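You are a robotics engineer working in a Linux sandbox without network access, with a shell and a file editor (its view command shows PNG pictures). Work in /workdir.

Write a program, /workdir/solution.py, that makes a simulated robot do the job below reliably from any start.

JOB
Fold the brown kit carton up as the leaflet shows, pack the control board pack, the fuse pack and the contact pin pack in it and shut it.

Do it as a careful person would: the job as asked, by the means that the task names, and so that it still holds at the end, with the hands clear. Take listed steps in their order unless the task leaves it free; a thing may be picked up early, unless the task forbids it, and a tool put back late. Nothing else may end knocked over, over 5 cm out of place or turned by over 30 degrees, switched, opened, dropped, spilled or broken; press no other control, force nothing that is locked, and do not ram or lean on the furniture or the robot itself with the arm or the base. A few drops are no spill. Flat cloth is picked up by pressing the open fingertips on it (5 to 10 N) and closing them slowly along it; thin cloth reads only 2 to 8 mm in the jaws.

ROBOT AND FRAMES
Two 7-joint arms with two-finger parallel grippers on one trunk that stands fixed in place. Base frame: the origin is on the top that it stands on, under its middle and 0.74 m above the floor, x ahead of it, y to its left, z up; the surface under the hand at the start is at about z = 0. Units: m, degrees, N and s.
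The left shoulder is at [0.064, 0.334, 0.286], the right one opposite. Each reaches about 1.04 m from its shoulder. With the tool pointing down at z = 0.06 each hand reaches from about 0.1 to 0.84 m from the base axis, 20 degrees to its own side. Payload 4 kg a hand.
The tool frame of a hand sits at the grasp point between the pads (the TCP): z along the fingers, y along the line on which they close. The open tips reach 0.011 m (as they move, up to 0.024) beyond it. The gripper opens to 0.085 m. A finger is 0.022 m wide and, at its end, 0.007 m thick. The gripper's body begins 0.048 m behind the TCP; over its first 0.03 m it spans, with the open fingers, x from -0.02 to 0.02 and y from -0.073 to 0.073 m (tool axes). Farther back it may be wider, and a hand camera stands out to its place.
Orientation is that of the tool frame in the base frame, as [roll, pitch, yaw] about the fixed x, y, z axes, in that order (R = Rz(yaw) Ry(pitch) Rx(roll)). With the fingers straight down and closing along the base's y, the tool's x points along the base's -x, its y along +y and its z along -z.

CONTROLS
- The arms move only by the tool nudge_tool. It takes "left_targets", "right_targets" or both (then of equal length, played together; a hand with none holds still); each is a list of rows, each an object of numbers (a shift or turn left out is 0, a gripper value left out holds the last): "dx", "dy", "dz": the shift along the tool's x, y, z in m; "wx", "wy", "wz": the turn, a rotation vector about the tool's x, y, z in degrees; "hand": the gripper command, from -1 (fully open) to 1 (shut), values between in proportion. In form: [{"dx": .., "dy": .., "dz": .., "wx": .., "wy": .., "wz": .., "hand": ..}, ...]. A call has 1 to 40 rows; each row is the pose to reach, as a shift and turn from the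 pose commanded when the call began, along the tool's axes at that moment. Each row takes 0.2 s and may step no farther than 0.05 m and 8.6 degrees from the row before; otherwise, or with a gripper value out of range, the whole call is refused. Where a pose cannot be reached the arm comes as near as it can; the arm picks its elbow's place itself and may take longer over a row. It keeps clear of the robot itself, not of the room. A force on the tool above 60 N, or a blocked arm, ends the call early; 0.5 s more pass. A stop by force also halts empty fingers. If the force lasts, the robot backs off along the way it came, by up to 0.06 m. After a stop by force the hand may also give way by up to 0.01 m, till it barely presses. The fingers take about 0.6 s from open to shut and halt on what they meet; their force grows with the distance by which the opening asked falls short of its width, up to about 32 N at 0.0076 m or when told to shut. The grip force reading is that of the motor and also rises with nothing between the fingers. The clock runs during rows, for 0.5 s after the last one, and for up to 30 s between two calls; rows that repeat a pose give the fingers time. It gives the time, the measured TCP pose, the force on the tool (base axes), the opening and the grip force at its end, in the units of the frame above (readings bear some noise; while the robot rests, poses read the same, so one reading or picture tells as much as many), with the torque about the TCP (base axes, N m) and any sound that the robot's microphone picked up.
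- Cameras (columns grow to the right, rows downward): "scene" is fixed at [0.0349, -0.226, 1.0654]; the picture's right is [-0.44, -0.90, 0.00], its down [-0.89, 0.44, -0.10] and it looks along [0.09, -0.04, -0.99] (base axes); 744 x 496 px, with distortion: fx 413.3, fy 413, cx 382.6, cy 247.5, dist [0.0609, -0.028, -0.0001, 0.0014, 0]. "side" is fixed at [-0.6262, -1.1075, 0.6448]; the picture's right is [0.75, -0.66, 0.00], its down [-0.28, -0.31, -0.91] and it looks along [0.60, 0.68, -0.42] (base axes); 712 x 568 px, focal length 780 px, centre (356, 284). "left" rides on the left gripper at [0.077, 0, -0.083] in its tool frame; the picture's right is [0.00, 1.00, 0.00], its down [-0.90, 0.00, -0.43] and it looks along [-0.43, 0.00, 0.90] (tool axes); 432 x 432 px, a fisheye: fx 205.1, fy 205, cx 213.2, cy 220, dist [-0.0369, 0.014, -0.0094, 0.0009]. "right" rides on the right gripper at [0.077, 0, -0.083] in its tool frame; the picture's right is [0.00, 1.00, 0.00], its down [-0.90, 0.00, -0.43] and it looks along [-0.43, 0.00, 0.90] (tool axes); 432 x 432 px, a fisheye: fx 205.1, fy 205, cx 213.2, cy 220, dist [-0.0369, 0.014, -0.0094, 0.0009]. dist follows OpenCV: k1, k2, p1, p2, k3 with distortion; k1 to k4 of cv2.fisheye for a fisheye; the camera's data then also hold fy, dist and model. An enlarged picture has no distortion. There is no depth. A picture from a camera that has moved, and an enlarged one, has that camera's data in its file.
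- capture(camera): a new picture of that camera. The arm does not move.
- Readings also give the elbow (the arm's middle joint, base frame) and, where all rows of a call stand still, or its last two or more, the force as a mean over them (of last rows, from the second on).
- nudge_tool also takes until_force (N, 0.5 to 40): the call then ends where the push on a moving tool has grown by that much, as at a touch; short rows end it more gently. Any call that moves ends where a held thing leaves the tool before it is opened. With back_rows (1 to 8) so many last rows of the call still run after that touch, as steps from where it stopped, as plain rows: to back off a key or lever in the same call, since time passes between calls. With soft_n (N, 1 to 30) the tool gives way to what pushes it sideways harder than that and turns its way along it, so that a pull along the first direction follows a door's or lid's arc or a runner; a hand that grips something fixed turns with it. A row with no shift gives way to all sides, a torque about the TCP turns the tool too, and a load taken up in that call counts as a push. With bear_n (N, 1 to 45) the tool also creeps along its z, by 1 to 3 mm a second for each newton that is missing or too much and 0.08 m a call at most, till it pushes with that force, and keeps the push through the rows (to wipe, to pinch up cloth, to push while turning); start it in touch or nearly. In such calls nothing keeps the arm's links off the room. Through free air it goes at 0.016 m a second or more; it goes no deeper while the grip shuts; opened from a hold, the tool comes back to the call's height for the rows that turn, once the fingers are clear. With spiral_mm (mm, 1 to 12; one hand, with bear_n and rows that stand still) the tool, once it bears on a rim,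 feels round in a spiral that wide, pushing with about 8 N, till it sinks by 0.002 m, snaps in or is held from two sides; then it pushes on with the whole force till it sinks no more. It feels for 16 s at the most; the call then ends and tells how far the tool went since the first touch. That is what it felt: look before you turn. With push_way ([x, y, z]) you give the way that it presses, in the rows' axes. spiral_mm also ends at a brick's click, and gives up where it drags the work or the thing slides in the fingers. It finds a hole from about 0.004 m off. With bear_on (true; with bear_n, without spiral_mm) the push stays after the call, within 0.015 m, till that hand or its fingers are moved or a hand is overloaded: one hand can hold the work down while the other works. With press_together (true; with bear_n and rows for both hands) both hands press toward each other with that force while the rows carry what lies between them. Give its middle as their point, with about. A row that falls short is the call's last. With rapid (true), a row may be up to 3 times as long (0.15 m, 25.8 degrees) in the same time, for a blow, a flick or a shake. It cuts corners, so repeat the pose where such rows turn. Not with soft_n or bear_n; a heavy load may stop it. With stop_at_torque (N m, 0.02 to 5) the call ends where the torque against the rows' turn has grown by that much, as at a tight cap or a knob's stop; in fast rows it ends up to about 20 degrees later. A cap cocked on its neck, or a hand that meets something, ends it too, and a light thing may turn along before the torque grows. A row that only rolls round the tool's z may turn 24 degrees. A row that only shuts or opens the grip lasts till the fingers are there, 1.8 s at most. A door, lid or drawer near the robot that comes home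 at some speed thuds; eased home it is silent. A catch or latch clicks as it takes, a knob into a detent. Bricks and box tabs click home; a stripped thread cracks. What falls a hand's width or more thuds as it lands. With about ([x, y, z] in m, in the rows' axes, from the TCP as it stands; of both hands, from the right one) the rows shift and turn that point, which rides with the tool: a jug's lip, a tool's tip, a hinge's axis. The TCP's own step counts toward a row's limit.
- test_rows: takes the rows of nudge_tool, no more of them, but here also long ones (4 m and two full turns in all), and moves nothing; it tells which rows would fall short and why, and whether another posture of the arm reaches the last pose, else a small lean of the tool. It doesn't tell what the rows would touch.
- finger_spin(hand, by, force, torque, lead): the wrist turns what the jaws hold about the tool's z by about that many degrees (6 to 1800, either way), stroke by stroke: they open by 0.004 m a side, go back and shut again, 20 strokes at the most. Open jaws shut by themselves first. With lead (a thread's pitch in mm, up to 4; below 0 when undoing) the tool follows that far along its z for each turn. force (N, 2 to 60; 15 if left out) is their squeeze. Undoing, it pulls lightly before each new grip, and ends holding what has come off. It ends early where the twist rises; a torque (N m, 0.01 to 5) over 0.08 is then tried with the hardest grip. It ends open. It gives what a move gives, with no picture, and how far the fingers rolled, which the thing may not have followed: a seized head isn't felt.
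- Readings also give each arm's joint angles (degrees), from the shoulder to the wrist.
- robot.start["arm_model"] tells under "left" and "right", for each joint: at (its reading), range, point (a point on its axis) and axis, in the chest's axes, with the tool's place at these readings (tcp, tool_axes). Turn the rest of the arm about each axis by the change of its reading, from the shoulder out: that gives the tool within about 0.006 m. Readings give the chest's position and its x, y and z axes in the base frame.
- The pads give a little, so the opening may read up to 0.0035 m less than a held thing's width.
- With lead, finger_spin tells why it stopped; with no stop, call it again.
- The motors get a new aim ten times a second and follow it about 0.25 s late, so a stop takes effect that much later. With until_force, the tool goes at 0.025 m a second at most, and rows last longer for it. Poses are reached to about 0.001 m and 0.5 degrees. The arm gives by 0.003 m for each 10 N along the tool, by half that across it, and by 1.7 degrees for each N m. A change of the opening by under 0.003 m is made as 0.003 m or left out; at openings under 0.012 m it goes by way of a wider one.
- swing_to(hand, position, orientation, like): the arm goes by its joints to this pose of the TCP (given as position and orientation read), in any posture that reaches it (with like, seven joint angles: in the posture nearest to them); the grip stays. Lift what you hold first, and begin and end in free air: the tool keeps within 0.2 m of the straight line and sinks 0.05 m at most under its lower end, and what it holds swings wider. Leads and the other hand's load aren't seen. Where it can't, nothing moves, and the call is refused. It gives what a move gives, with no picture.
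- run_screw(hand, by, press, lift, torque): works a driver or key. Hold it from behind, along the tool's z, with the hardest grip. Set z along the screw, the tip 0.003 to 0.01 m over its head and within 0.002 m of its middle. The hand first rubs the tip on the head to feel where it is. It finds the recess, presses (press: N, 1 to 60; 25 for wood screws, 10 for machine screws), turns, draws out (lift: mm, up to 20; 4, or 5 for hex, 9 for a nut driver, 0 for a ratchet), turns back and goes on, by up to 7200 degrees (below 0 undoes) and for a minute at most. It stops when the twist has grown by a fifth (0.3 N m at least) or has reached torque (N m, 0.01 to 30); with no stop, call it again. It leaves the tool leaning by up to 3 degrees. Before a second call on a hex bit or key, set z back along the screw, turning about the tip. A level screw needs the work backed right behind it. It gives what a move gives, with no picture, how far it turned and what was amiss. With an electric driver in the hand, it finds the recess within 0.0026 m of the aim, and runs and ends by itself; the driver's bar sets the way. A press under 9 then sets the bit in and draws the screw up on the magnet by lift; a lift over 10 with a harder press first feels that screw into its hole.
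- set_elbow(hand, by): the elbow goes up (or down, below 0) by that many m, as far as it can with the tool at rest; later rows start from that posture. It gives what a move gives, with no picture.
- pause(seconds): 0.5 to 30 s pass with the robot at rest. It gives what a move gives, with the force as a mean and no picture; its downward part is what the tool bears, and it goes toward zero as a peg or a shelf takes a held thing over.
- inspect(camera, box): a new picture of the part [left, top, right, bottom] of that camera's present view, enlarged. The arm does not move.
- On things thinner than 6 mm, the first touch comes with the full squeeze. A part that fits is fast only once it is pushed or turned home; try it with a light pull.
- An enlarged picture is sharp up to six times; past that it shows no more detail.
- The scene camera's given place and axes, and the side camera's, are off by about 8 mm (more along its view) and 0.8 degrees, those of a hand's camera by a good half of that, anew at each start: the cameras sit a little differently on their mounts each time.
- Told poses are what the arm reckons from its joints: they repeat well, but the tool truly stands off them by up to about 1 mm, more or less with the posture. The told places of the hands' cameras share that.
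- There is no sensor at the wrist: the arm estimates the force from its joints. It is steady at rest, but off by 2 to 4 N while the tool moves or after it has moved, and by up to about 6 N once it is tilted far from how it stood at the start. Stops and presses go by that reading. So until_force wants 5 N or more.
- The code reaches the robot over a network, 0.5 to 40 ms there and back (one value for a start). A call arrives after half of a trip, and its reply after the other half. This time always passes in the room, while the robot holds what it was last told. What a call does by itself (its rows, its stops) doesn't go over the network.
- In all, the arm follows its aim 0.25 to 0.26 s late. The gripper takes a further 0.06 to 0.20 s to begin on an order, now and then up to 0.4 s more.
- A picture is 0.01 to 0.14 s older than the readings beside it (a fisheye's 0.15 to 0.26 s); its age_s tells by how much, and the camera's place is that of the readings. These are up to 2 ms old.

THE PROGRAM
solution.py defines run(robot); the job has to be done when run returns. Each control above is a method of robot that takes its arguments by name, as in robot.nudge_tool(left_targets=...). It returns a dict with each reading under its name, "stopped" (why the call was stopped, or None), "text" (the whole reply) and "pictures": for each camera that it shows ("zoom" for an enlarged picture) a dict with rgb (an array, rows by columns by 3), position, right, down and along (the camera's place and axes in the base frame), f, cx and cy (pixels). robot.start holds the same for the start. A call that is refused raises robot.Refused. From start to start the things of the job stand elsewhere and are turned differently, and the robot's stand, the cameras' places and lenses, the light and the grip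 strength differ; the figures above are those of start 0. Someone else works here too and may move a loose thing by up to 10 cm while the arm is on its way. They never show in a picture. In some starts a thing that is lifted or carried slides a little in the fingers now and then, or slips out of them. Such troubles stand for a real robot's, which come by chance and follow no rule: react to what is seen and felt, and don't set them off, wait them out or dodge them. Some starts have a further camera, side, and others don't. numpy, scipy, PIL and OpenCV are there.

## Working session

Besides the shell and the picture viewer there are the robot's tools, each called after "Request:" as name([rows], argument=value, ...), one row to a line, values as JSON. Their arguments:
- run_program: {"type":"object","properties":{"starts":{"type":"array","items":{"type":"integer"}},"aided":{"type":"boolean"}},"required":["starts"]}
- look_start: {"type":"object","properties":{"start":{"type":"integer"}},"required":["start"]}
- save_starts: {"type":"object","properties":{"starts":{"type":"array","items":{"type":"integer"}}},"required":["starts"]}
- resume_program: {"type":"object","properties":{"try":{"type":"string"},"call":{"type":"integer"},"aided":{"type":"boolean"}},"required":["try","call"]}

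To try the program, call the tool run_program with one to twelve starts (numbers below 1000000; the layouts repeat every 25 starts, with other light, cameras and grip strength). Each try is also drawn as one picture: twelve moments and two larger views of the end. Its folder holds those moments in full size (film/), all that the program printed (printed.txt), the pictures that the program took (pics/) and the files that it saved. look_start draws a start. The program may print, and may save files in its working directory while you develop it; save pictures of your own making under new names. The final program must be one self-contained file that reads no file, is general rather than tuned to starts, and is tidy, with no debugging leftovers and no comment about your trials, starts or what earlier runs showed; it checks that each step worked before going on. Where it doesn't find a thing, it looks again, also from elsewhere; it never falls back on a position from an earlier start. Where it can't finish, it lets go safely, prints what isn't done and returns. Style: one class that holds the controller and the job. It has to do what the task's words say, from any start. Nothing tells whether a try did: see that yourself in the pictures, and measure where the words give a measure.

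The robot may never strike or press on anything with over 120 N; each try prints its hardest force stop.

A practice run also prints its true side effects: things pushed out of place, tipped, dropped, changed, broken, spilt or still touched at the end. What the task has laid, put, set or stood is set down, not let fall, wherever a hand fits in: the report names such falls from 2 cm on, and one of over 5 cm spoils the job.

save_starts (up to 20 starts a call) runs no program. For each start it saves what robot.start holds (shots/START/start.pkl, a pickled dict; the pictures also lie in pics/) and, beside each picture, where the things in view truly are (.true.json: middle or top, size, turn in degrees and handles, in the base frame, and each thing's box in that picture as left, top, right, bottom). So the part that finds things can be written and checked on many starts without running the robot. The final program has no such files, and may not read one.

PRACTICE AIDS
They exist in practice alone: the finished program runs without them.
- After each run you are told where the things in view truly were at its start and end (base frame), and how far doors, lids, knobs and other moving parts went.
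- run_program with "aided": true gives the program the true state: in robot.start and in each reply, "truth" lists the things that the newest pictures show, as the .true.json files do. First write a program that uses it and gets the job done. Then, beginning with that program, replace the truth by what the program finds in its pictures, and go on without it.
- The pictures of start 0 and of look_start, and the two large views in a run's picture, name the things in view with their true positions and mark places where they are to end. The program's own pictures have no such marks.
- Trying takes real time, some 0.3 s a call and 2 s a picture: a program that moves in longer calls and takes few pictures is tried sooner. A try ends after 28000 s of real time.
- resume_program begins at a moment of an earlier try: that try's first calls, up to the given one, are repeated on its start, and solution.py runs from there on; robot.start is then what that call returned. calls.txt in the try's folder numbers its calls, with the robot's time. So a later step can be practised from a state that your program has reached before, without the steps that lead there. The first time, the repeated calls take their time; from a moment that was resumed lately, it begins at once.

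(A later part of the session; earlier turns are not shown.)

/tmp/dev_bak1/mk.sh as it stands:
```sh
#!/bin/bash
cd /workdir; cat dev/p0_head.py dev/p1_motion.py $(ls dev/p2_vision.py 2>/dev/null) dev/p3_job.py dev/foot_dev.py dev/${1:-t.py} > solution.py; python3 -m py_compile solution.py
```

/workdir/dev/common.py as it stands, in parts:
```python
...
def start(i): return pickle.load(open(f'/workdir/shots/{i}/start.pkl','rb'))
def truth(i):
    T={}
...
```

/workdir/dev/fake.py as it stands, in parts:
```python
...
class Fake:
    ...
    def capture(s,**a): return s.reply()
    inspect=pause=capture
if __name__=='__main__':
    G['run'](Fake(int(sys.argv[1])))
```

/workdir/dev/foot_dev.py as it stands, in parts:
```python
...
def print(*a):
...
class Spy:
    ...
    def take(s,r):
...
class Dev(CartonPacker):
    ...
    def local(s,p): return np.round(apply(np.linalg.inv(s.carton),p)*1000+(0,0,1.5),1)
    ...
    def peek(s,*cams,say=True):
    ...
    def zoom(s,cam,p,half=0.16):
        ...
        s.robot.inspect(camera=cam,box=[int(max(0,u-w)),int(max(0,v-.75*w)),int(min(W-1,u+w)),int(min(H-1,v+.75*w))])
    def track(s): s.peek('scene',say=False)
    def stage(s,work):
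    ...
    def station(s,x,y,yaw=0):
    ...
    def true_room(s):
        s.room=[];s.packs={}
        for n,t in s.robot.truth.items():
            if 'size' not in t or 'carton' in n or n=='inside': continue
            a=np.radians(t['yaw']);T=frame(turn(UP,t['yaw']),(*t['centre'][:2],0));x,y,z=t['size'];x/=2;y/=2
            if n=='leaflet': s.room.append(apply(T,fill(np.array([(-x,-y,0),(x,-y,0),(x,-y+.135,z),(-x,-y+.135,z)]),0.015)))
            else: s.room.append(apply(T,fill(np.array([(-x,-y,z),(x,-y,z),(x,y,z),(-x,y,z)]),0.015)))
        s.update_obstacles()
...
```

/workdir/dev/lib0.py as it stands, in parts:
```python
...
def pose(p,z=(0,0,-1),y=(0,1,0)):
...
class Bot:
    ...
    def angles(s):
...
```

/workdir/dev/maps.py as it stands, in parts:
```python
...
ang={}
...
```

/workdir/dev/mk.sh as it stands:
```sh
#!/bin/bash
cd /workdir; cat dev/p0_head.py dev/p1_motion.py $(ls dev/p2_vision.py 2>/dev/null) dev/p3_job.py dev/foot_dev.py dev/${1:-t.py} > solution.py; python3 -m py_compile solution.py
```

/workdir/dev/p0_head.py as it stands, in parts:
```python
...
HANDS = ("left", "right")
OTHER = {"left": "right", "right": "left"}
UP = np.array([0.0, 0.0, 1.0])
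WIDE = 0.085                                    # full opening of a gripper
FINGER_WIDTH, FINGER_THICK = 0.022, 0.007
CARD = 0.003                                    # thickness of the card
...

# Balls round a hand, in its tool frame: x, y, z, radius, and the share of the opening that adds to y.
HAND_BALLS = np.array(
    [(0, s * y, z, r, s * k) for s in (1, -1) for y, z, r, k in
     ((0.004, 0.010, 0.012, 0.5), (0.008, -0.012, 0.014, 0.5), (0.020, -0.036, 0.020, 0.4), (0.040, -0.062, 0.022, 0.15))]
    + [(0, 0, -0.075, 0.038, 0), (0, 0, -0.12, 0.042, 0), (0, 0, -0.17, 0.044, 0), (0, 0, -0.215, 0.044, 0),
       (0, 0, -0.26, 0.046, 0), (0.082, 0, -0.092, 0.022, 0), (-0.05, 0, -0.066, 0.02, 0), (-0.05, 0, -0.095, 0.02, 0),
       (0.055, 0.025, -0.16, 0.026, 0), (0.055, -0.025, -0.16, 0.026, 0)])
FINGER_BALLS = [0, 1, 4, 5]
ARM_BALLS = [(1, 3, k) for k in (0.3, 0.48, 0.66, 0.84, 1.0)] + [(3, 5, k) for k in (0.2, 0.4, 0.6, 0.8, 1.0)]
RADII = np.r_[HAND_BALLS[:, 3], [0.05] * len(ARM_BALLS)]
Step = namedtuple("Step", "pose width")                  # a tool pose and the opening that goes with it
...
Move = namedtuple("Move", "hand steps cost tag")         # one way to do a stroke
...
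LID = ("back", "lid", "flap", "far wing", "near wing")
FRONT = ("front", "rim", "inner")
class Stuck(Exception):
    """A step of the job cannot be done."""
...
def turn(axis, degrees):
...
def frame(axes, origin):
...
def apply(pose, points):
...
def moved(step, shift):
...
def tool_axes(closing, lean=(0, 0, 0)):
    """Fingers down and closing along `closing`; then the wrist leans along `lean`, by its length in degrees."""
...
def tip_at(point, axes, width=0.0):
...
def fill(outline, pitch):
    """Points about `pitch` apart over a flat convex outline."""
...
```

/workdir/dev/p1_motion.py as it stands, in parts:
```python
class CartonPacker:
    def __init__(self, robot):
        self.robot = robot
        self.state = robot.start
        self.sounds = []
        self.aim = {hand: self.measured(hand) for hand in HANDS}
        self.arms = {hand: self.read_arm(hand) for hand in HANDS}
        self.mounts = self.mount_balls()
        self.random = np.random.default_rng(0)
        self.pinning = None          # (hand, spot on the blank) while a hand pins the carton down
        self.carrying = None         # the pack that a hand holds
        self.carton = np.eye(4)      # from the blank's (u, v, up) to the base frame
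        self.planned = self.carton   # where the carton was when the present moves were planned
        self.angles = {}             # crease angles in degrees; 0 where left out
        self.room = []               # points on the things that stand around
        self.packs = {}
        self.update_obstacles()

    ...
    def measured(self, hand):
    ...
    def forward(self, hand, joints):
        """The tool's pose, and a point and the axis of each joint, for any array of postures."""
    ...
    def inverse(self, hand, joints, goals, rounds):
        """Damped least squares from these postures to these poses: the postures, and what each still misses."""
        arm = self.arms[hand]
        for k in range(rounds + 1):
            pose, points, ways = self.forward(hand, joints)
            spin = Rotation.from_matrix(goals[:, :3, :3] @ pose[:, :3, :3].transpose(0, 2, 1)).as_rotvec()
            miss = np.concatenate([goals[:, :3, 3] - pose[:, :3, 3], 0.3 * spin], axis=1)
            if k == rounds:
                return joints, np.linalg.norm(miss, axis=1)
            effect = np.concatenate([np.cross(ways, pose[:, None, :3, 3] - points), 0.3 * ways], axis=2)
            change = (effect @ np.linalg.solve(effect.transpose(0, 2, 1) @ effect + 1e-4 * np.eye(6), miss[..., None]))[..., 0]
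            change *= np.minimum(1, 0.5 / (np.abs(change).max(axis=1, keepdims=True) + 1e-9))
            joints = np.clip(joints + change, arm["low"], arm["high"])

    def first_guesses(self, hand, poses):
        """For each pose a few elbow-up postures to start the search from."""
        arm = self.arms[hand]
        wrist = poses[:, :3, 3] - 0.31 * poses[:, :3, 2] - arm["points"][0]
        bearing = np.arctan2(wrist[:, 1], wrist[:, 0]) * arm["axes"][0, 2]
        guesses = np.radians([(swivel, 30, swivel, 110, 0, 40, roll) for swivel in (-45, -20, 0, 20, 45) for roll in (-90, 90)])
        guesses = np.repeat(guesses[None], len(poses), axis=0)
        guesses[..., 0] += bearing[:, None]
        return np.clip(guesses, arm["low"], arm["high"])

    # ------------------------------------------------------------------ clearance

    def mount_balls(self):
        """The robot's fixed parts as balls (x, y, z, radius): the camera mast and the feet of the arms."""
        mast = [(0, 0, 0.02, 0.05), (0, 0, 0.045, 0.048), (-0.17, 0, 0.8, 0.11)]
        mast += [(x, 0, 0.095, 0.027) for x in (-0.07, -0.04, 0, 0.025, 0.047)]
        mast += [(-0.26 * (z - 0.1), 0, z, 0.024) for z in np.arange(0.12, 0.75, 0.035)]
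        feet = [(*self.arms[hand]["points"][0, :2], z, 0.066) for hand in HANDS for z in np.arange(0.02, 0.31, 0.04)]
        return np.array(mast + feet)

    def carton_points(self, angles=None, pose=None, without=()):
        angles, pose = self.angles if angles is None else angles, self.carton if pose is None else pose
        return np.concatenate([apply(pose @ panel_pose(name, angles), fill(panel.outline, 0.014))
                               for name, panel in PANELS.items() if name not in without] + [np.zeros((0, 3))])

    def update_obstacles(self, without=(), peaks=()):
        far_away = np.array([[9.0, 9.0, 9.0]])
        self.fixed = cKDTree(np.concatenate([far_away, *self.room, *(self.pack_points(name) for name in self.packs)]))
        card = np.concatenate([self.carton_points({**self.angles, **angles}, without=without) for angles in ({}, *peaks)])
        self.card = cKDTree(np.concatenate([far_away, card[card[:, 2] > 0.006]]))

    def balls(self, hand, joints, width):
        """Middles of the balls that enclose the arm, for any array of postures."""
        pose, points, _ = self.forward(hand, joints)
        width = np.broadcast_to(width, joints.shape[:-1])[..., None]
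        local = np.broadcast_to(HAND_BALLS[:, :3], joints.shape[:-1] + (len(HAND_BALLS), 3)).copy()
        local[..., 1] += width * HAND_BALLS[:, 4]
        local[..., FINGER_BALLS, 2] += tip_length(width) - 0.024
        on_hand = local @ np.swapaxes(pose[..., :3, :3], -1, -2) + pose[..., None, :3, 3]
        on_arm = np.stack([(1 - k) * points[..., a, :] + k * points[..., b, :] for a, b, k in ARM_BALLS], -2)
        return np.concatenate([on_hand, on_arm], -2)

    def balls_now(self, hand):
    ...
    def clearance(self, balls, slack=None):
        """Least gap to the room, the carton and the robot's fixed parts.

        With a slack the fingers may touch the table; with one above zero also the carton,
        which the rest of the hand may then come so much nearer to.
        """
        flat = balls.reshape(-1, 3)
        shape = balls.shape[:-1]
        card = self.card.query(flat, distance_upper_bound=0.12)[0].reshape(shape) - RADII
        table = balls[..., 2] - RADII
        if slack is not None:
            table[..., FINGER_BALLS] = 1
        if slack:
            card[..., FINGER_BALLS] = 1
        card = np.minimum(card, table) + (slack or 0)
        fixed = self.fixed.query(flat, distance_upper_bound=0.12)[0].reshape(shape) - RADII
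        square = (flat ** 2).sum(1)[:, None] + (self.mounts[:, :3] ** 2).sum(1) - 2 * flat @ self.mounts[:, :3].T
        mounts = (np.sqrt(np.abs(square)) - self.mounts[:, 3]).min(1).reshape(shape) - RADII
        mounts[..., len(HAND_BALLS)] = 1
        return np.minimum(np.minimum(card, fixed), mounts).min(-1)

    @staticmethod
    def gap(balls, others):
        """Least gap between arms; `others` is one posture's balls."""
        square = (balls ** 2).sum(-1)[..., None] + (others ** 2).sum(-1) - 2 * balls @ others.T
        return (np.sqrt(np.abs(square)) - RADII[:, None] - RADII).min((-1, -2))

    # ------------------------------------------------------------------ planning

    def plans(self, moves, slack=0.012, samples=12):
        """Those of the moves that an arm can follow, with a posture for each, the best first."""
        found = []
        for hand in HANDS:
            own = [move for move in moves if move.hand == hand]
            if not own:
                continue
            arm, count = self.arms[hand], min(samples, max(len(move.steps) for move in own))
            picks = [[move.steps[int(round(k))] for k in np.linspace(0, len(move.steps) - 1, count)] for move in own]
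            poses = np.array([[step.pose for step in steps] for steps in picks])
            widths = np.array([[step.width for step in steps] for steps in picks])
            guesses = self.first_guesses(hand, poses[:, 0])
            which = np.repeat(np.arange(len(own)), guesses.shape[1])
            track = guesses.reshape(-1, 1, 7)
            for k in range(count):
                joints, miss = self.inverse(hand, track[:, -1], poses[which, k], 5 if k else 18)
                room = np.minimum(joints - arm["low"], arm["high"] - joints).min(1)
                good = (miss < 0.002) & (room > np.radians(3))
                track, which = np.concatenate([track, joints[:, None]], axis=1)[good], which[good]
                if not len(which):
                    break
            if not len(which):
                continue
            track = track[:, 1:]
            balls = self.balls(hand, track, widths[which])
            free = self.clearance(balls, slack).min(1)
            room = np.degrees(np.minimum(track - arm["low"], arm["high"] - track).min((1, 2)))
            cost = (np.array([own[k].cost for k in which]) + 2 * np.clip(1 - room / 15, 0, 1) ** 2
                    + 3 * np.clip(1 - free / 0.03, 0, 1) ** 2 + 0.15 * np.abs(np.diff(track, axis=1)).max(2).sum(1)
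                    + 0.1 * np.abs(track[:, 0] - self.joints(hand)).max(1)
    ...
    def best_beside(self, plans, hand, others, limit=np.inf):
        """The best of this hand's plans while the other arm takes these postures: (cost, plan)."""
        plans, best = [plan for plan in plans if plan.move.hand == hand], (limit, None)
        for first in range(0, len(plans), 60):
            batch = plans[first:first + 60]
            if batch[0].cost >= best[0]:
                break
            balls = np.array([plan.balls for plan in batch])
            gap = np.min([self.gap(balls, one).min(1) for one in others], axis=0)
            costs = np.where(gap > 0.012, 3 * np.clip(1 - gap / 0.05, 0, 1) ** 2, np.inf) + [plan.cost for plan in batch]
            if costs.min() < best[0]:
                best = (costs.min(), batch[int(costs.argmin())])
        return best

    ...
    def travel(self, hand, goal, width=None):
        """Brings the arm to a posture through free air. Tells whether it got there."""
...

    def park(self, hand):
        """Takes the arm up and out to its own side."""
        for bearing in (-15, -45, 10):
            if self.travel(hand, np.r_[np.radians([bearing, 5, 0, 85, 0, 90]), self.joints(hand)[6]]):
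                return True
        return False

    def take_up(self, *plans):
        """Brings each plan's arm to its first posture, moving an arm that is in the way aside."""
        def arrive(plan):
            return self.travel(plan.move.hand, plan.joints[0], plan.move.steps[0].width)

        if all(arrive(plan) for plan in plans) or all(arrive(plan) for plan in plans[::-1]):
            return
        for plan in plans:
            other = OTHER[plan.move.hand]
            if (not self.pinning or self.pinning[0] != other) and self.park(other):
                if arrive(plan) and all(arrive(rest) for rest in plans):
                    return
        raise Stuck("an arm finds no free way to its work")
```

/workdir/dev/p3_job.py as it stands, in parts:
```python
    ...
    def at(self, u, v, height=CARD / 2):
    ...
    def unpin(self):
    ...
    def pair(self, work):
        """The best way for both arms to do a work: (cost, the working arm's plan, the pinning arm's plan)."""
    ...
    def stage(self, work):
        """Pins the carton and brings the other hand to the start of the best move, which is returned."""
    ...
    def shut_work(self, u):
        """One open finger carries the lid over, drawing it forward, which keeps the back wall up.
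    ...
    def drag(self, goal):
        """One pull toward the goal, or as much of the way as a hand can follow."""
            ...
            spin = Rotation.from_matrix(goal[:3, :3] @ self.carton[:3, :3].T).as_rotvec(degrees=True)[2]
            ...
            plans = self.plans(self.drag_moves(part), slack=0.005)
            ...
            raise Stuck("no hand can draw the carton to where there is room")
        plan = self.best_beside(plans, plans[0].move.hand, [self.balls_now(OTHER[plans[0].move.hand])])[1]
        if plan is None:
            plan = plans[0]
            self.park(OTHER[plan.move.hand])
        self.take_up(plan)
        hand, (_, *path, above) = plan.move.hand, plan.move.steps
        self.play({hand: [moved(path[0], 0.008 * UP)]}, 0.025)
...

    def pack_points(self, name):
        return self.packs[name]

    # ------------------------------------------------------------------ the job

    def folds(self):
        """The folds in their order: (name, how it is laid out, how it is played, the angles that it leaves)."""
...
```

```bash
cd /workdir; python3 - <<'E'
s=open('dev/p1_motion.py').read()
a=s.index("    def first_guesses("); b=s.index("    # ------------------------------------------------------------------ clearance")
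s=s[:a]+'''    def first_guesses(self, hand, poses):
        """For each pose a few elbow-up postures that nearly reach it, worked out for an arm without offsets."""
        def about(axis, angles):
            return Rotation.from_rotvec(angles.reshape(-1, 1) * np.eye(3)[axis]).as_matrix().reshape(*angles.shape, 3, 3)

        upright, points, ways = self.forward(hand, np.zeros(7))
        upper, fore, tool = np.diff([*points[[1, 3, 5], 2], upright[2, 3]])
        signs = np.sign(ways.sum(1))
        target = (poses[:, :3, 3] - tool * poses[:, :3, 2] - (*points[0, :2], points[1, 2]))[:, None]
        elbow = np.arccos(np.clip(((target ** 2).sum(-1) - upper ** 2 - fore ** 2) / (2 * upper * fore), -1, 1))
        elbow, swivel = np.broadcast_arrays(elbow, np.radians([-44, -20, 0, 20, 44]))
        x, y, z = fore * np.sin(elbow) * np.cos(swivel), fore * np.sin(elbow) * np.sin(swivel), upper + fore * np.cos(elbow)
        slope = np.arccos(np.clip(target[..., 2] / np.hypot(x, z), -1, 1))
        base = np.arctan2(target[..., 1], target[..., 0]) - np.arctan2(y, np.hypot(x, z) * np.sin(slope))
        shoulder = slope - np.arctan2(x, z)
        forearm = about(2, base) @ about(1, shoulder) @ about(2, swivel) @ about(1, elbow)
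        rest = np.swapaxes(forearm, -1, -2) @ (poses[:, :3, :3] @ upright[:3, :3].T)[:, None]
        twist = np.arctan(rest[..., 1, 2] / (rest[..., 0, 2] + 1e-9))
        rest = about(2, -twist) @ rest
        joints = np.stack([base, shoulder, swivel, elbow, twist, np.arctan2(rest[..., 0, 2], rest[..., 2, 2]),
                           np.arctan2(rest[..., 1, 0], rest[..., 1, 1])], -1)
        return signs * ((joints + np.pi) % (2 * np.pi) - np.pi)

'''+s[b:]
s=s.replace('''            track = guesses.reshape(-1, 1, 7)
            for k in range(count):
                joints, miss = self.inverse(hand, track[:, -1], poses[which, k], 5 if k else 18)
''','''            track = guesses.reshape(-1, 1, 7)
            good = ((track > arm["low"]) & (track < arm["high"])).all((1, 2))
            track, which = track[good], which[good]
            for k in range(count):
                if not len(which):
                    break
                joints, miss = self.inverse(hand, track[:, -1], poses[which, k], 4 if k else 3)
''').replace('''[good], which[good]
                if not len(which):
                    break
''','''[good], which[good]
''')
open('dev/p1_motion.py','w').write(s)
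E
dev/mk.sh; export OMP_NUM_THREADS=1 OPENBLAS_NUM_THREADS=1; cd dev; python3 -m cProfile -s tottime maps.py 9 all "[.25]" "[-.12,-.03]" | head -70 | cut -c1-140 | grep -v "^$" | paste -sd' ' | sed 's/  */ /g; s/y= \[-0.12, -0.03\]//g' | cut -c1-3000
```

```text
far side  0.25 1.4r 1.2r 4.4s each near side  0.25 1.6l 1.9l 2.9s each far front ear  0.25 1.6r 0.8r 2.5s each far back ear  0.25 1.3l 1.1l 2.4s each near front ear  0.25 3.8l 1.9l 2.9s each near back ear  0.25 2.7l 2.0r 2.4s each inner  0.25 2.3l 1.8r 1.9s each front  0.25 2.2l 1.7r 1.3s each rim  0.25 1.8l 1.2r 0.8s each flap  0.25 1.5l 2.4r 1.3s each near wing  0.25 1.5r 1.6r 1.7s each far wing  0.25 2.4r 2.3r 1.6s each back  0.25 1.5l 1.7l 0.9s each shut0  0.25 2.9l 3.2l 0.3s each shut40  0.25 1.7l 2.0l 0.3s each 12987920 function calls (12953215 primitive calls) in 56.501 seconds Ordered by: internal time ncalls tottime percall cumtime percall filename:lineno(function) 43020 24.809 0.001 28.680 0.001 solution.py:392(gap) 113 6.713 0.059 7.250 0.064 solution.py:371(clearance) 447108 4.976 0.000 4.976 0.000 {method 'reduce' of 'numpy.ufunc' objects} 4106 2.546 0.001 2.913 0.001 solution.py:280(forward) 3876 1.741 0.000 1.795 0.000 _linalg.py:1689(svd) 798 1.466 0.002 7.082 0.009 solution.py:299(inverse) 60214 0.944 0.000 3.043 0.000 numeric.py:1556(cross) 369682 0.765 0.000 1.192 0.000 numeric.py:1420(normalize_axis_tuple) 224850 0.726 0.000 1.246 0.000 _linalg.py:2623(norm) 1213 0.685 0.001 30.147 0.025 solution.py:441(best_beside) 96226 0.615 0.000 1.912 0.000 solution.py:131(tip_corner) 63366 0.612 0.000 1.020 0.000 function_base.py:26(linspace) 50047 0.504 0.000 0.947 0.000 solution.py:92(turn) 180642 0.496 0.000 1.887 0.000 numeric.py:1482(moveaxis) 60 0.365 0.006 16.018 0.267 solution.py:400(plans) 155301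 0.337 0.000 1.301 0.000 solution.py:87(unit) 3078 0.332 0.000 0.377 0.000 _linalg.py:382(solve) 103733 0.321 0.000 0.321 0.000 _methods.py:98(_clip) 129363 0.280 0.000 0.392 0.000 _twodim_base_impl.py:176(eye) 32525 0.231 0.000 0.231 0.000 {built-in method numpy.array}
```

```bash
cd /workdir; python3 - <<'E'
s=open('dev/p1_motion.py').read()
a=s.index("    @staticmethod\n    def gap("); b=s.index("    # ------------------------------------------------------------------ planning")
s=s[:a]+'''    @staticmethod
    def gap(balls, others):
        """Least gap between an arm in any array of postures and all the `others`, which are the other arm's balls."""
        others = np.reshape(others, (-1, len(RADII), 3))
        low, high = balls.reshape(-1, 3).min(0) - 0.15, balls.reshape(-1, 3).max(0) + 0.15
        keep = np.ones(others.shape[:2], bool)
        keep[1:] = (np.diff(np.floor(others / 0.012), axis=0) != 0).any(-1)
        keep &= ((others > low) & (others < high)).all(-1)
        radii, others = np.broadcast_to(RADII, keep.shape)[keep].astype(np.float32), others[keep].astype(np.float32)
        flat = balls.reshape(-1, 3).astype(np.float32)
        square = flat @ (-2 * others.T)
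        square += (others ** 2).sum(-1)
        square += (flat ** 2).sum(-1)[:, None] + np.float32(1e-6)
        nearest = (np.sqrt(square, out=square) - radii).min(-1, initial=0.15)
        return (nearest.reshape(balls.shape[:-1]) - RADII).min(-1)

'''+s[b:]
s=s.replace("gap = np.min([self.gap(balls, one).min(1) for one in others], axis=0)","gap = self.gap(balls, others).min(1)")
s=s.replace("[:24]:","[:16]:")
s=s.replace("Rotation.from_matrix(goals[:, :3, :3] @ pose[:, :3, :3].transpose(0, 2, 1)).as_rotvec()","np.cross(pose[:, :3, :3], goals[:, :3, :3], axis=1).sum(2) / 2")
s=s.replace('''        fixed = self.fixed.query(flat, distance_upper_bound=0.12)''','''        fixed = self.fixed.query(flat, distance_upper_bound=0.085)''').replace("self.card.query(flat, distance_upper_bound=0.12)","self.card.query(flat, distance_upper_bound=0.085)")
s=s.replace('''        square = (flat ** 2).sum(1)[:, None] + (self.mounts[:, :3] ** 2).sum(1) - 2 * flat @ self.mounts[:, :3].T
        mounts = (np.sqrt(np.abs(square)) - self.mounts[:, 3]).min(1).reshape(shape) - RADII
''','''        near = flat[:, 0] < 0.21
        square = (flat[near] ** 2).sum(1)[:, None] + (self.mounts[:, :3] ** 2).sum(1) - 2 * flat[near] @ self.mounts[:, :3].T
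        mounts = np.full(len(flat), 0.09)
        mounts[near] = (np.sqrt(np.abs(square)) - self.mounts[:, 3]).min(1)
        mounts = mounts.reshape(shape) - RADII
''')
open('dev/p1_motion.py','w').write(s)
E
dev/mk.sh; export OMP_NUM_THREADS=1 OPENBLAS_NUM_THREADS=1; cd dev; python3 -m cProfile -s tottime maps.py 9 all "[.25]" "[-.12,-.03]" | head -60 | cut -c1-140 | grep -v "^$" | paste -sd' ' | sed 's/  */ /g; s/y= \[-0.12, -0.03\]//g' | cut -c1-3000
(python3 maps.py 9 all "[.16,.19,.22,.25,.28]" "[-.2,-.16,-.12,-.08,-.04,0,.04]" > /tmp/m_free.txt &  python3 maps.py 0.30 all "[.10,.125,.15,.175,.20]" "[-.2,-.16,-.12,-.08,-.04,0,.04,.08,.12,.16]" > /tmp/m_30.txt & ) >/dev/null 2>&1
```

```text
far side  0.25 1.4r 1.2r 2.3s each near side  0.25 1.6l 1.9l 1.3s each far front ear  0.25 1.6r 0.8r 1.0s each far back ear  0.25 1.3l 1.1l 0.9s each near front ear  0.25 3.8l 1.9l 0.9s each near back ear  0.25 2.7l 1.9r 0.9s each inner  0.25 2.3l 1.8r 0.9s each front  0.25 2.2l 1.7r 0.7s each rim  0.25 1.8l 1.2r 0.5s each flap  0.25 1.5l 2.4r 0.7s each near wing  0.25 1.5r 1.6r 0.8s each far wing  0.25 2.4r 2.3r 0.8s each back  0.25 1.5l 3.5l 0.6s each shut0  0.25 2.9l 3.2l 0.3s each shut40  0.25 1.7l 2.0l 0.4s each 12531376 function calls (12496676 primitive calls) in 26.529 seconds Ordered by: internal time ncalls tottime percall cumtime percall filename:lineno(function) 3200 5.690 0.002 8.064 0.003 solution.py:395(gap) 113 3.440 0.030 3.614 0.032 solution.py:371(clearance) 288229 2.762 0.000 2.762 0.000 {method 'reduce' of 'numpy.ufunc' objects} 4106 2.125 0.001 2.419 0.001 solution.py:280(forward) 64090 0.999 0.000 3.138 0.000 numeric.py:1556(cross) 392938 0.760 0.000 1.191 0.000 numeric.py:1420(normalize_axis_tuple) 224850 0.663 0.000 1.133 0.000 _linalg.py:2623(norm) 63366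 0.554 0.000 0.924 0.000 function_base.py:26(linspace) 96226 0.532 0.000 1.675 0.000 solution.py:131(tip_corner) 192270 0.506 0.000 1.895 0.000 numeric.py:1482(moveaxis)
```

```bash
cd /workdir; python3 - <<'E'
s=open('dev/p0_head.py').read()
s=s.replace('''(0.055, -0.025, -0.16, 0.026, 0)])
FINGER_BALLS = [0, 1, 4, 5]
''','''(0.055, -0.025, -0.16, 0.026, 0),
       (0.02, 0, 0.008, 0.03, 0), (-0.02, 0, 0.008, 0.03, 0)])
FINGER_BALLS, LOAD_BALLS = [0, 1, 4, 5], [len(HAND_BALLS) - 2, len(HAND_BALLS) - 1]
''')
s=s.replace('''# Balls round a hand''','''# The packs in the order of packing: length, width and height; where each goes in the carton (u, v);
# and whether it lies there with its length across, in which case it is gripped by its ends.
Pack = namedtuple("Pack", "size place across")
PACKS = {"fuse pack": Pack((0.060, 0.040, 0.018), (0.033, 0.037), True),
         "control board pack": Pack((0.085, 0.056, 0.020), (-0.034, -0.007), False),
         "contact pin pack": Pack((0.065, 0.036, 0.018), (0.036, -0.022), False)}

# Balls round a hand''')
open('dev/p0_head.py','w').write(s)
s=open('dev/p1_motion.py').read()
s=s.replace("        self.carrying = None         # the pack that a hand holds","        self.carrying = None         # the hand that holds a pack")
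s=s.replace("        self.packs = {}\n","        self.packs = {}              # the pose of each pack that has been found\n")
s=s.replace('''        on_hand = local @''','''        if self.carrying != hand:
            local[..., LOAD_BALLS, :] = (0, 0, -0.12)
        on_hand = local @''')
s=s.replace("*(self.pack_points(name) for name in self.packs)]","*(self.pack_points(name) for name in self.packs if name not in without)]")
s=s.replace('''    def update_obstacles(''','''    def pack_points(self, name, pose=None):
        length, width, height = PACKS[name].size
        top = np.array([(1, 1, 2), (-1, 1, 2), (-1, -1, 2), (1, -1, 2)]) * (length, width, height) / 2
        return apply(self.packs[name] if pose is None else pose, fill(top, 0.012))

    def update_obstacles(''')
open('dev/p1_motion.py','w').write(s)
s=open('dev/p3_job.py').read()
a=s.index("    def pack_points("); b=s.index("    # ------------------------------------------------------------------ the job")
s=s[:a]+'''    # ------------------------------------------------------------------ the packs

    def grasp_moves(self, name, poses, grips, spare):
        """A hand comes down round a pack that lies at one of the poses. A grip is (axis to close along, its sign, lean)."""
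        moves = []
        for (pose, cost), grip, hand in product(poses, grips, HANDS):
            axis, sign, lean = grip
            closing = sign * pose[:3, axis]
            axes = tool_axes(closing, lean * np.cross(closing, UP))
            width = PACKS[name].size[axis]
            tip = pose[:3, 3] + (0.004 + FINGER_WIDTH / 2 * abs(axes[2, 0])) * UP + 0.004 * axes[:, 2] * (1, 1, 0)
            down = Step(tip_at(tip, axes, width).pose, min(WIDE, width + spare))
            moves.append(Move(hand, [moved(down, 0.11 * UP), moved(down, 0.05 * UP), down], cost + (lean / 25) ** 2, (grip, pose)))
        return moves

    def carry_plans(self, name, poses, axes):
        """The best way for one hand to take a pack up and to set it down at one of the poses (pose, cost)."""
        grips = list(product(axes, (1, -1), (0, -16, 16, -32, 32)))
        poses = [(pose @ frame(turn(UP, half), 0), cost) for pose, cost in poses for half in (0, 180)]
        self.update_obstacles(without=(name,))
        takes = self.plans(self.grasp_moves(name, [(self.packs[name], 0)], grips, 0.026), slack=0.008)
        usable = {(plan.move.hand, plan.move.tag[0]) for plan in takes}
        puts = self.plans([move for move in self.grasp_moves(name, poses, grips, 0.007) if (move.hand, move.tag[0]) in usable], slack=0.012)
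        self.update_obstacles()
        pairs = [(take, put) for take, put in product(takes, puts)
                 if (take.move.hand, take.move.tag[0]) == (put.move.hand, put.move.tag[0])]
        return min(pairs, default=None, key=lambda pair: pair[0].cost + pair[1].cost + 0.1 * abs(pair[0].joints[0, 6] - pair[1].joints[0, 6]))

    def make_way(self, plan):
        """Moves the other arm aside if it stands where this plan's arm has to work."""
        other = OTHER[plan.move.hand]
        if self.gap(plan.balls, self.balls_now(other)).min() < 0.05:
            self.park(other, plan.balls)

    def carry(self, name, take, put):
        hand, (axis, _, _) = take.move.hand, take.move.tag[0]
        width = PACKS[name].size[axis]
        self.unpin()
        self.make_way(take)
        self.take_up(take)
        self.track_pack(name, hand)
        above, _, down = self.grasp_moves(name, [(self.packs[name], 0)], [take.move.tag[0]], 0.026)[HANDS.index(hand)].steps
        self.play({hand: [above, moved(down, 0.03 * UP)]}, 0.03)
        if not self.play({hand: [down]}, 0.008, until_force=12):
            self.play({hand: [above]})
            raise Stuck(f"the fingers do not get round the {name}")
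        self.grip(hand, width - 0.008)
        held = abs(self.measured(hand).width - width + 0.001) < 0.004
        if not held:
            self.grip(hand, down.width)
        self.carrying = hand if held else None
        self.play({hand: [Step(above.pose, self.aim[hand].width)]}, 0.02)
        if not held:
            raise Stuck(f"the {name} is not in the fingers")
        del self.packs[name]
        self.update_obstacles()
        self.make_way(put)
        self.take_up(put._replace(move=put.move._replace(steps=[self.aim[hand]])))
        above, _, down = put.move.steps
        shut = self.aim[hand].width
        self.play({hand: [Step(moved(down, 0.012 * UP).pose, shut)]}, 0.02)
        self.play({hand: [Step(moved(down, -0.001 * UP).pose, shut)]}, 0.004)
        self.carrying = None
        self.grip(hand, down.width)
        self.play({hand: [above]}, 0.02)
        self.packs[name] = put.move.tag[1]
        self.update_obstacles()

    def place_of(self, name):
        pack = PACKS[name]
        length = self.across if pack.across else self.lengthwise
        return frame(np.column_stack([length, np.cross(UP, length), UP]), self.at(*pack.place, CARD))

    def pack(self, name):
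        plans = self.carry_plans(name, [(self.place_of(name), 0)], [0 if PACKS[name].across else 1])
        if not plans:
            raise Stuck(f"no hand reaches both the {name} and its place")
        self.carry(name, *plans)

'''+s[b:]
open('dev/p3_job.py','w').write(s)
s=open('dev/p1_motion.py').read()
a=s.index("    def park("); b=s.index("    def take_up(")
s=s[:a]+'''    def park(self, hand, *others):
        """Takes the arm up and out to its own side, clear of the other arm's coming postures."""
        postures = np.radians([(bearing, shoulder, 0, elbow, 0, 180 - shoulder - elbow, 0)
                               for bearing in (-10, -35, -60, -90, 15) for shoulder, elbow in ((10, 85), (0, 80))])
        postures[:, 6] = self.joints(hand)[6]
        balls = self.balls(hand, postures, self.aim[hand].width)
        room = np.minimum(self.clearance(balls), self.gap(balls, [self.balls_now(OTHER[hand]), *(one for more in others for one in more)]) - 0.05)
        order = np.argsort(np.abs(postures - self.joints(hand)).max(1) + 50 * np.clip(0.03 - room, 0, None))
        return any(self.travel(hand, postures[k]) for k in order[:4])

'''+s[b:]
s=s.replace("and self.park(other):","and self.park(other, plan.balls[:1]):")
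open('dev/p1_motion.py','w').write(s)
s=open('dev/p3_job.py').read()
a=s.index("        plan = self.best_beside(plans, plans[0].move.hand, [self.balls_now("); b=s.index("        self.take_up(plan)\n        hand, (_, *path")
s=s[:a]+"        plan = plans[0]\n        self.make_way(plan)\n"+s[b:]
open('dev/p3_job.py','w').write(s)
s=open('dev/foot_dev.py').read()
s=s.replace("            if n=='leaflet':","            if n in PACKS: s.packs[n]=T\n            elif n=='leaflet':")
s=s.replace("    def track(s):","""    def track_pack(s,n,h):
        s.robot.capture(camera=h); t=s.robot.truth[n]; old=s.packs[n]; T=frame(turn(UP,t['yaw']),(*t['centre'][:2],0))
        s.packs[n]=T if T[:3,0]@old[:3,0]>0 else T@frame(turn(UP,180),0)
    def track(s):""")
open('dev/foot_dev.py','w').write(s)
E
cat > dev/t.py <<'E'
def trial(d):
    d.pics0=d.robot.start['pictures']; d.peek('scene'); d.true_room()
    for n,xy in (('fuse pack',(0.30,0.50)),('control board pack',(0.22,0.56))):
        d.carry(n,*d.carry_plans(n,[(frame(turn(UP,a),(*xy,0)),0) for a in (0,90)],[1])); print(n,'aside',d.state['time'])
    def goto(x,y):
        for _ in range(3):
            g=d.station(x,y)
            if np.abs(g-d.carton)[:3,3].max()<0.008 and abs(d.yaw)<2: break
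            d.drag(g); print('drag',d.carton[:2,3],d.yaw,d.state['time'])
    goto(0.25,-0.03)
    for name,work,play,after in d.folds():
        print('==',name)
        if name=='flap': goto(0.26,-0.11)
        d.loud=name in('rim',); d.watch=(d.at(0,-0.05,0.03),0.13) if d.loud else None; d.show=FRONT
        play(d.stage(work(name))); d.angles.update(after); d.watch=None; d.loud=False
        got=d.peek('scene',say=False); print('#%d t%.0f'%(d.robot.n,d.state['time']),d.carton[:2,3],round(d.yaw,1),{k:got.get(k) for k in after})
    d.unpin(); d.track()
    for n in PACKS: d.pack(n); d.track(); print(n,d.robot.n,d.state['time'],d.local(d.robot.truth[n]['centre']))
    d.loud=True; d.show=LID; d.watch=(d.at(0,0.02,0.06),0.17)
    d.shut(d.stage(d.shut_work(0.03))); d.robot.pause(seconds=5); d.peek('scene','side'); d.zoom('side',*d.watch)
E
dev/mk.sh; cd dev; export OMP_NUM_THREADS=1 OPENBLAS_NUM_THREADS=1; cat /tmp/m_free.txt | paste -sd'|' | sed 's/|\([a-z]\)/\n\1/g' | wc -l; timeout 400 python3 fake.py 5 2>&1 | tail -40 | cut -c1-200
```

```text
2
#1 t0 TRUE [ 0.2236 -0.1342] -3.1 {}
STUCK the fuse pack is not in the fingers
```

```bash
cd /workdir/dev; python3 - <<'E'
s=open('fake.py').read()
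s=s.replace("if __name__=='__main__':",'''class FakeDev(G['Dev']):
    def lag(s,h):
        f=sys._getframe(1); n=f.f_code.co_name; L=f.f_locals
        return L['depth']*UP*.9 if n=='pin' else L['wanted']*L['out'] if n=='lift' else .003*UP if n=='drag' else np.zeros(3)
    def measured(s,h):
        m=super().measured(h); f=sys._getframe(1)
        return Step(m.pose,m.width+.007) if f.f_code.co_name=='carry' else m
    def note(s,r): s.state=r; s.sounds.append('click'); return r
    def zoom(s,*a): pass
    def track_pack(s,*a): pass
G['Dev']=FakeDev
if __name__=='__main__':''')
open('fake.py','w').write(s)
E
export OMP_NUM_THREADS=1 OPENBLAS_NUM_THREADS=1; sed -i "s/+ n,d.robot.n//" t.py; timeout 400 python3 fake.py 5 2>&1 | grep -v "^  #\|^      " | tail -50 | cut -c1-200; cat /tmp/m_free.txt
```

```text
control board pack aside 28.97762753467933
drag [ 0.25 -0.03] -3.136832488532274 39.17179018481972
drag [ 0.25 -0.03] -3.136832488532274 44.37179018481972
drag [ 0.25 -0.03] -3.136832488532274 49.571790184819726
== far side
#42 stage left [0.07, -0.0, -1.0, -0.0, -1.0, -0.0] pin ('right', (np.float64(-0.06), 0.045, 0.014)) [0.28, 0.0, -0.96, 1.0, -0.0, 0.0] 2s/8s
#50 t73 [ 0.25 -0.03] -3.1 {'far side': None, 'far front ear': None, 'far back ear': None}
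== near side
#57 stage left [-0.07, 0.0, -1.0, 0.0, 1.0, -0.0] pin ('right', (np.float64(0.02), 0.045, 0.014)) [-0.28, -0.0, -0.96, -0.0, -1.0, -0.0] 2s/12s
#65 t101 [ 0.25 -0.03] -3.1 {'near side': None, 'near front ear': None, 'near back ear': None}
== far front ear
#72 stage right [0.0, 0.0, -1.0, 0.0, -1.0, 0.0] pin ('left', (0, 0.1, 0.014)) [0.0, 0.0, -1.0, -0.0, 1.0, -0.0] 2s/8s
#76 t118 [ 0.25 -0.03] -3.1 {'far front ear': None, 'far side': None}
== far back ear
#82 stage right [0.0, 0.0, -1.0, 0.0, -1.0, 0.0] pin ('left', (-0.03, -0.045, 0.014)) [0.28, -0.0, -0.96, -0.0, 1.0, -0.0] 2s/8s
#86 t134 [ 0.25 -0.03] -3.1 {'far back ear': None, 'far side': None}
== near front ear
#91 stage left [0.0, 0.0, -1.0, -0.0, 1.0, 0.0] pin ('right', (0, 0.1, 0.014)) [-0.19, 0.19, -0.96, -0.0, -1.0, -0.0] 2s/6s
#95 t150 [ 0.25 -0.03] -3.1 {'near front ear': None, 'near side': None}
== near back ear
#102 stage right [0.0, 0.0, -1.0, 1.0, -0.0, 0.0] pin ('left', (0.03, -0.045, 0.014)) [-0.19, -0.19, -0.96, -1.0, 0.0, 0.0] 2s/11s
#106 t169 [ 0.25 -0.03] -3.1 {'near back ear': None, 'near side': None}
== inner
#113 stage right [0.0, -0.41, -0.91, 1.0, 0.0, -0.0] pin ('left', (0, 0.15, 0.014)) [-0.28, -0.0, -0.96, 0.0, -1.0, -0.0] 2s/8s
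#121 t192 [ 0.25 -0.03] -3.1 {'rim': None, 'inner': None}
== front
#122 stage right [0.0, -0.24, -0.97, 1.0, 0.0, -0.0] pin ('left', (0, 0.15, 0.014)) [-0.28, -0.0, -0.96, 0.0, -1.0, -0.0] 0s/1s
#130 t209 [ 0.25 -0.03] -3.1 {'front': None}
== rim
#131 stage right [0.0, -0.07, -1.0, 0.0, -1.0, 0.0] pin ('left', (0, 0.15, 0.014)) [-0.28, -0.0, -0.96, 0.0, -1.0, -0.0] 0s/2s
#140 t230 [ 0.25 -0.03] -3.1 {'front': None, 'rim': None, 'inner': None, 'far side': None, 'near side': None, 'far front ear': None, 'near front ear': None}
== flap
drag [ 0.26 -0.11] -3.136832488532274 242.48005423133196
drag [ 0.26 -0.11] -3.136832488532274 248.40577280538218
drag [ 0.26 -0.11] -3.136832488532274 253.60577280538217
#164 stage left [-0.0, 0.24, -0.97, -1.0, -0.0, -0.0] pin ('right', (0, 0.05, 0.014)) [0.0, -0.0, -1.0, -0.0, -1.0, -0.0] 1s/7s
#172 t274 [ 0.26 -0.11] -3.1 {'flap': None}
== near wing
#178 stage right [-0.07, 0.0, -1.0, 0.0, 1.0, -0.0] pin ('left', (np.float64(0.055), 0.175, 0.014)) [-0.5, -0.0, -0.87, -1.0, -0.0, 1.0] 2s/10s
#186 t299 [ 0.26 -0.11] -3.1 {'near wing': None}
== far wing
#194 stage right [0.07, -0.0, -1.0, -0.0, -1.0, -0.0] pin ('left', (np.float64(-0.055), 0.175, 0.014)) [0.35, 0.35, -0.87, 0.0, -1.0, -0.0] 2s/14s
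#202 t328 [ 0.26 -0.11] -3.1 {'far wing': None}
== back
#209 stage left [-0.0, 0.34, -0.94, 1.0, -0.0, -0.0] pin ('right', (0.045, -0.078, 0.008)) [-0.2, 0.59, -0.78, -1.0, 0.0, 0.0] 1s/9s
#216 t345 [ 0.26 -0.11] -3.1 {'back': None, 'lid': None}
fuse pack 231 365.11544786078906 [ 58. 378.   9.]
control board pack 244 383.16539726664234 [-63. 373.  10.]
contact pin pack 256 399.38701486398895 [  18. -332.    9.]
#262 stage left [-0.21, -0.33, -0.92, 0.0, -1.0, 0.0] pin ('right', (0.03, -0.078, 0.008)) [-0.2, 0.59, -0.78, -1.0, 0.0, 0.0] 0s/9s
far side    y= [-0.2, -0.16, -0.12, -0.08, -0.04, 0, 0.04]
  0.16   2.3l  2.5l  1.6r  1.3r  1.5r  2.6l  1.6l
  0.19   2.3l  2.0r  1.4r  1.4r  1.3r  2.0l  1.4l
  0.22   1.9l  1.6l  1.3r  1.3r  1.2r  1.3r  1.4l
  0.25   1.9r  1.4l  1.4r  1.2r  1.2r  1.2r  1.4l
  0.28   1.6r  1.4r  1.2r  1.2r  1.2r  1.2r  1.4r
  1.6s each
near side    y= [-0.2, -0.16, -0.12, -0.08, -0.04, 0, 0.04]
  0.16   2.1l  2.4l  2.1l  1.9l   .     .     .  
  0.19   1.8l  1.8l  2.0l  1.8l  5.7r   .    5.6l
  0.22   1.7l  1.8l  2.1l  1.8l  3.0l  4.9l  3.1r
  0.25   1.4l  1.5l  1.6l  1.8l  1.8l  3.2l  2.0r
  0.28   1.4l  1.4l  1.5l  1.8l  1.8l  2.3l  1.9r
  1.4s each
far front ear    y= [-0.2, -0.16, -0.12, -0.08, -0.04, 0, 0.04]
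  0.16   1.9l  2.2l  1.9l  2.0l  1.3l  1.3l  1.4l
  0.19   2.1l  2.2l  1.6l  1.4l  1.2l  1.1r  1.4l
```

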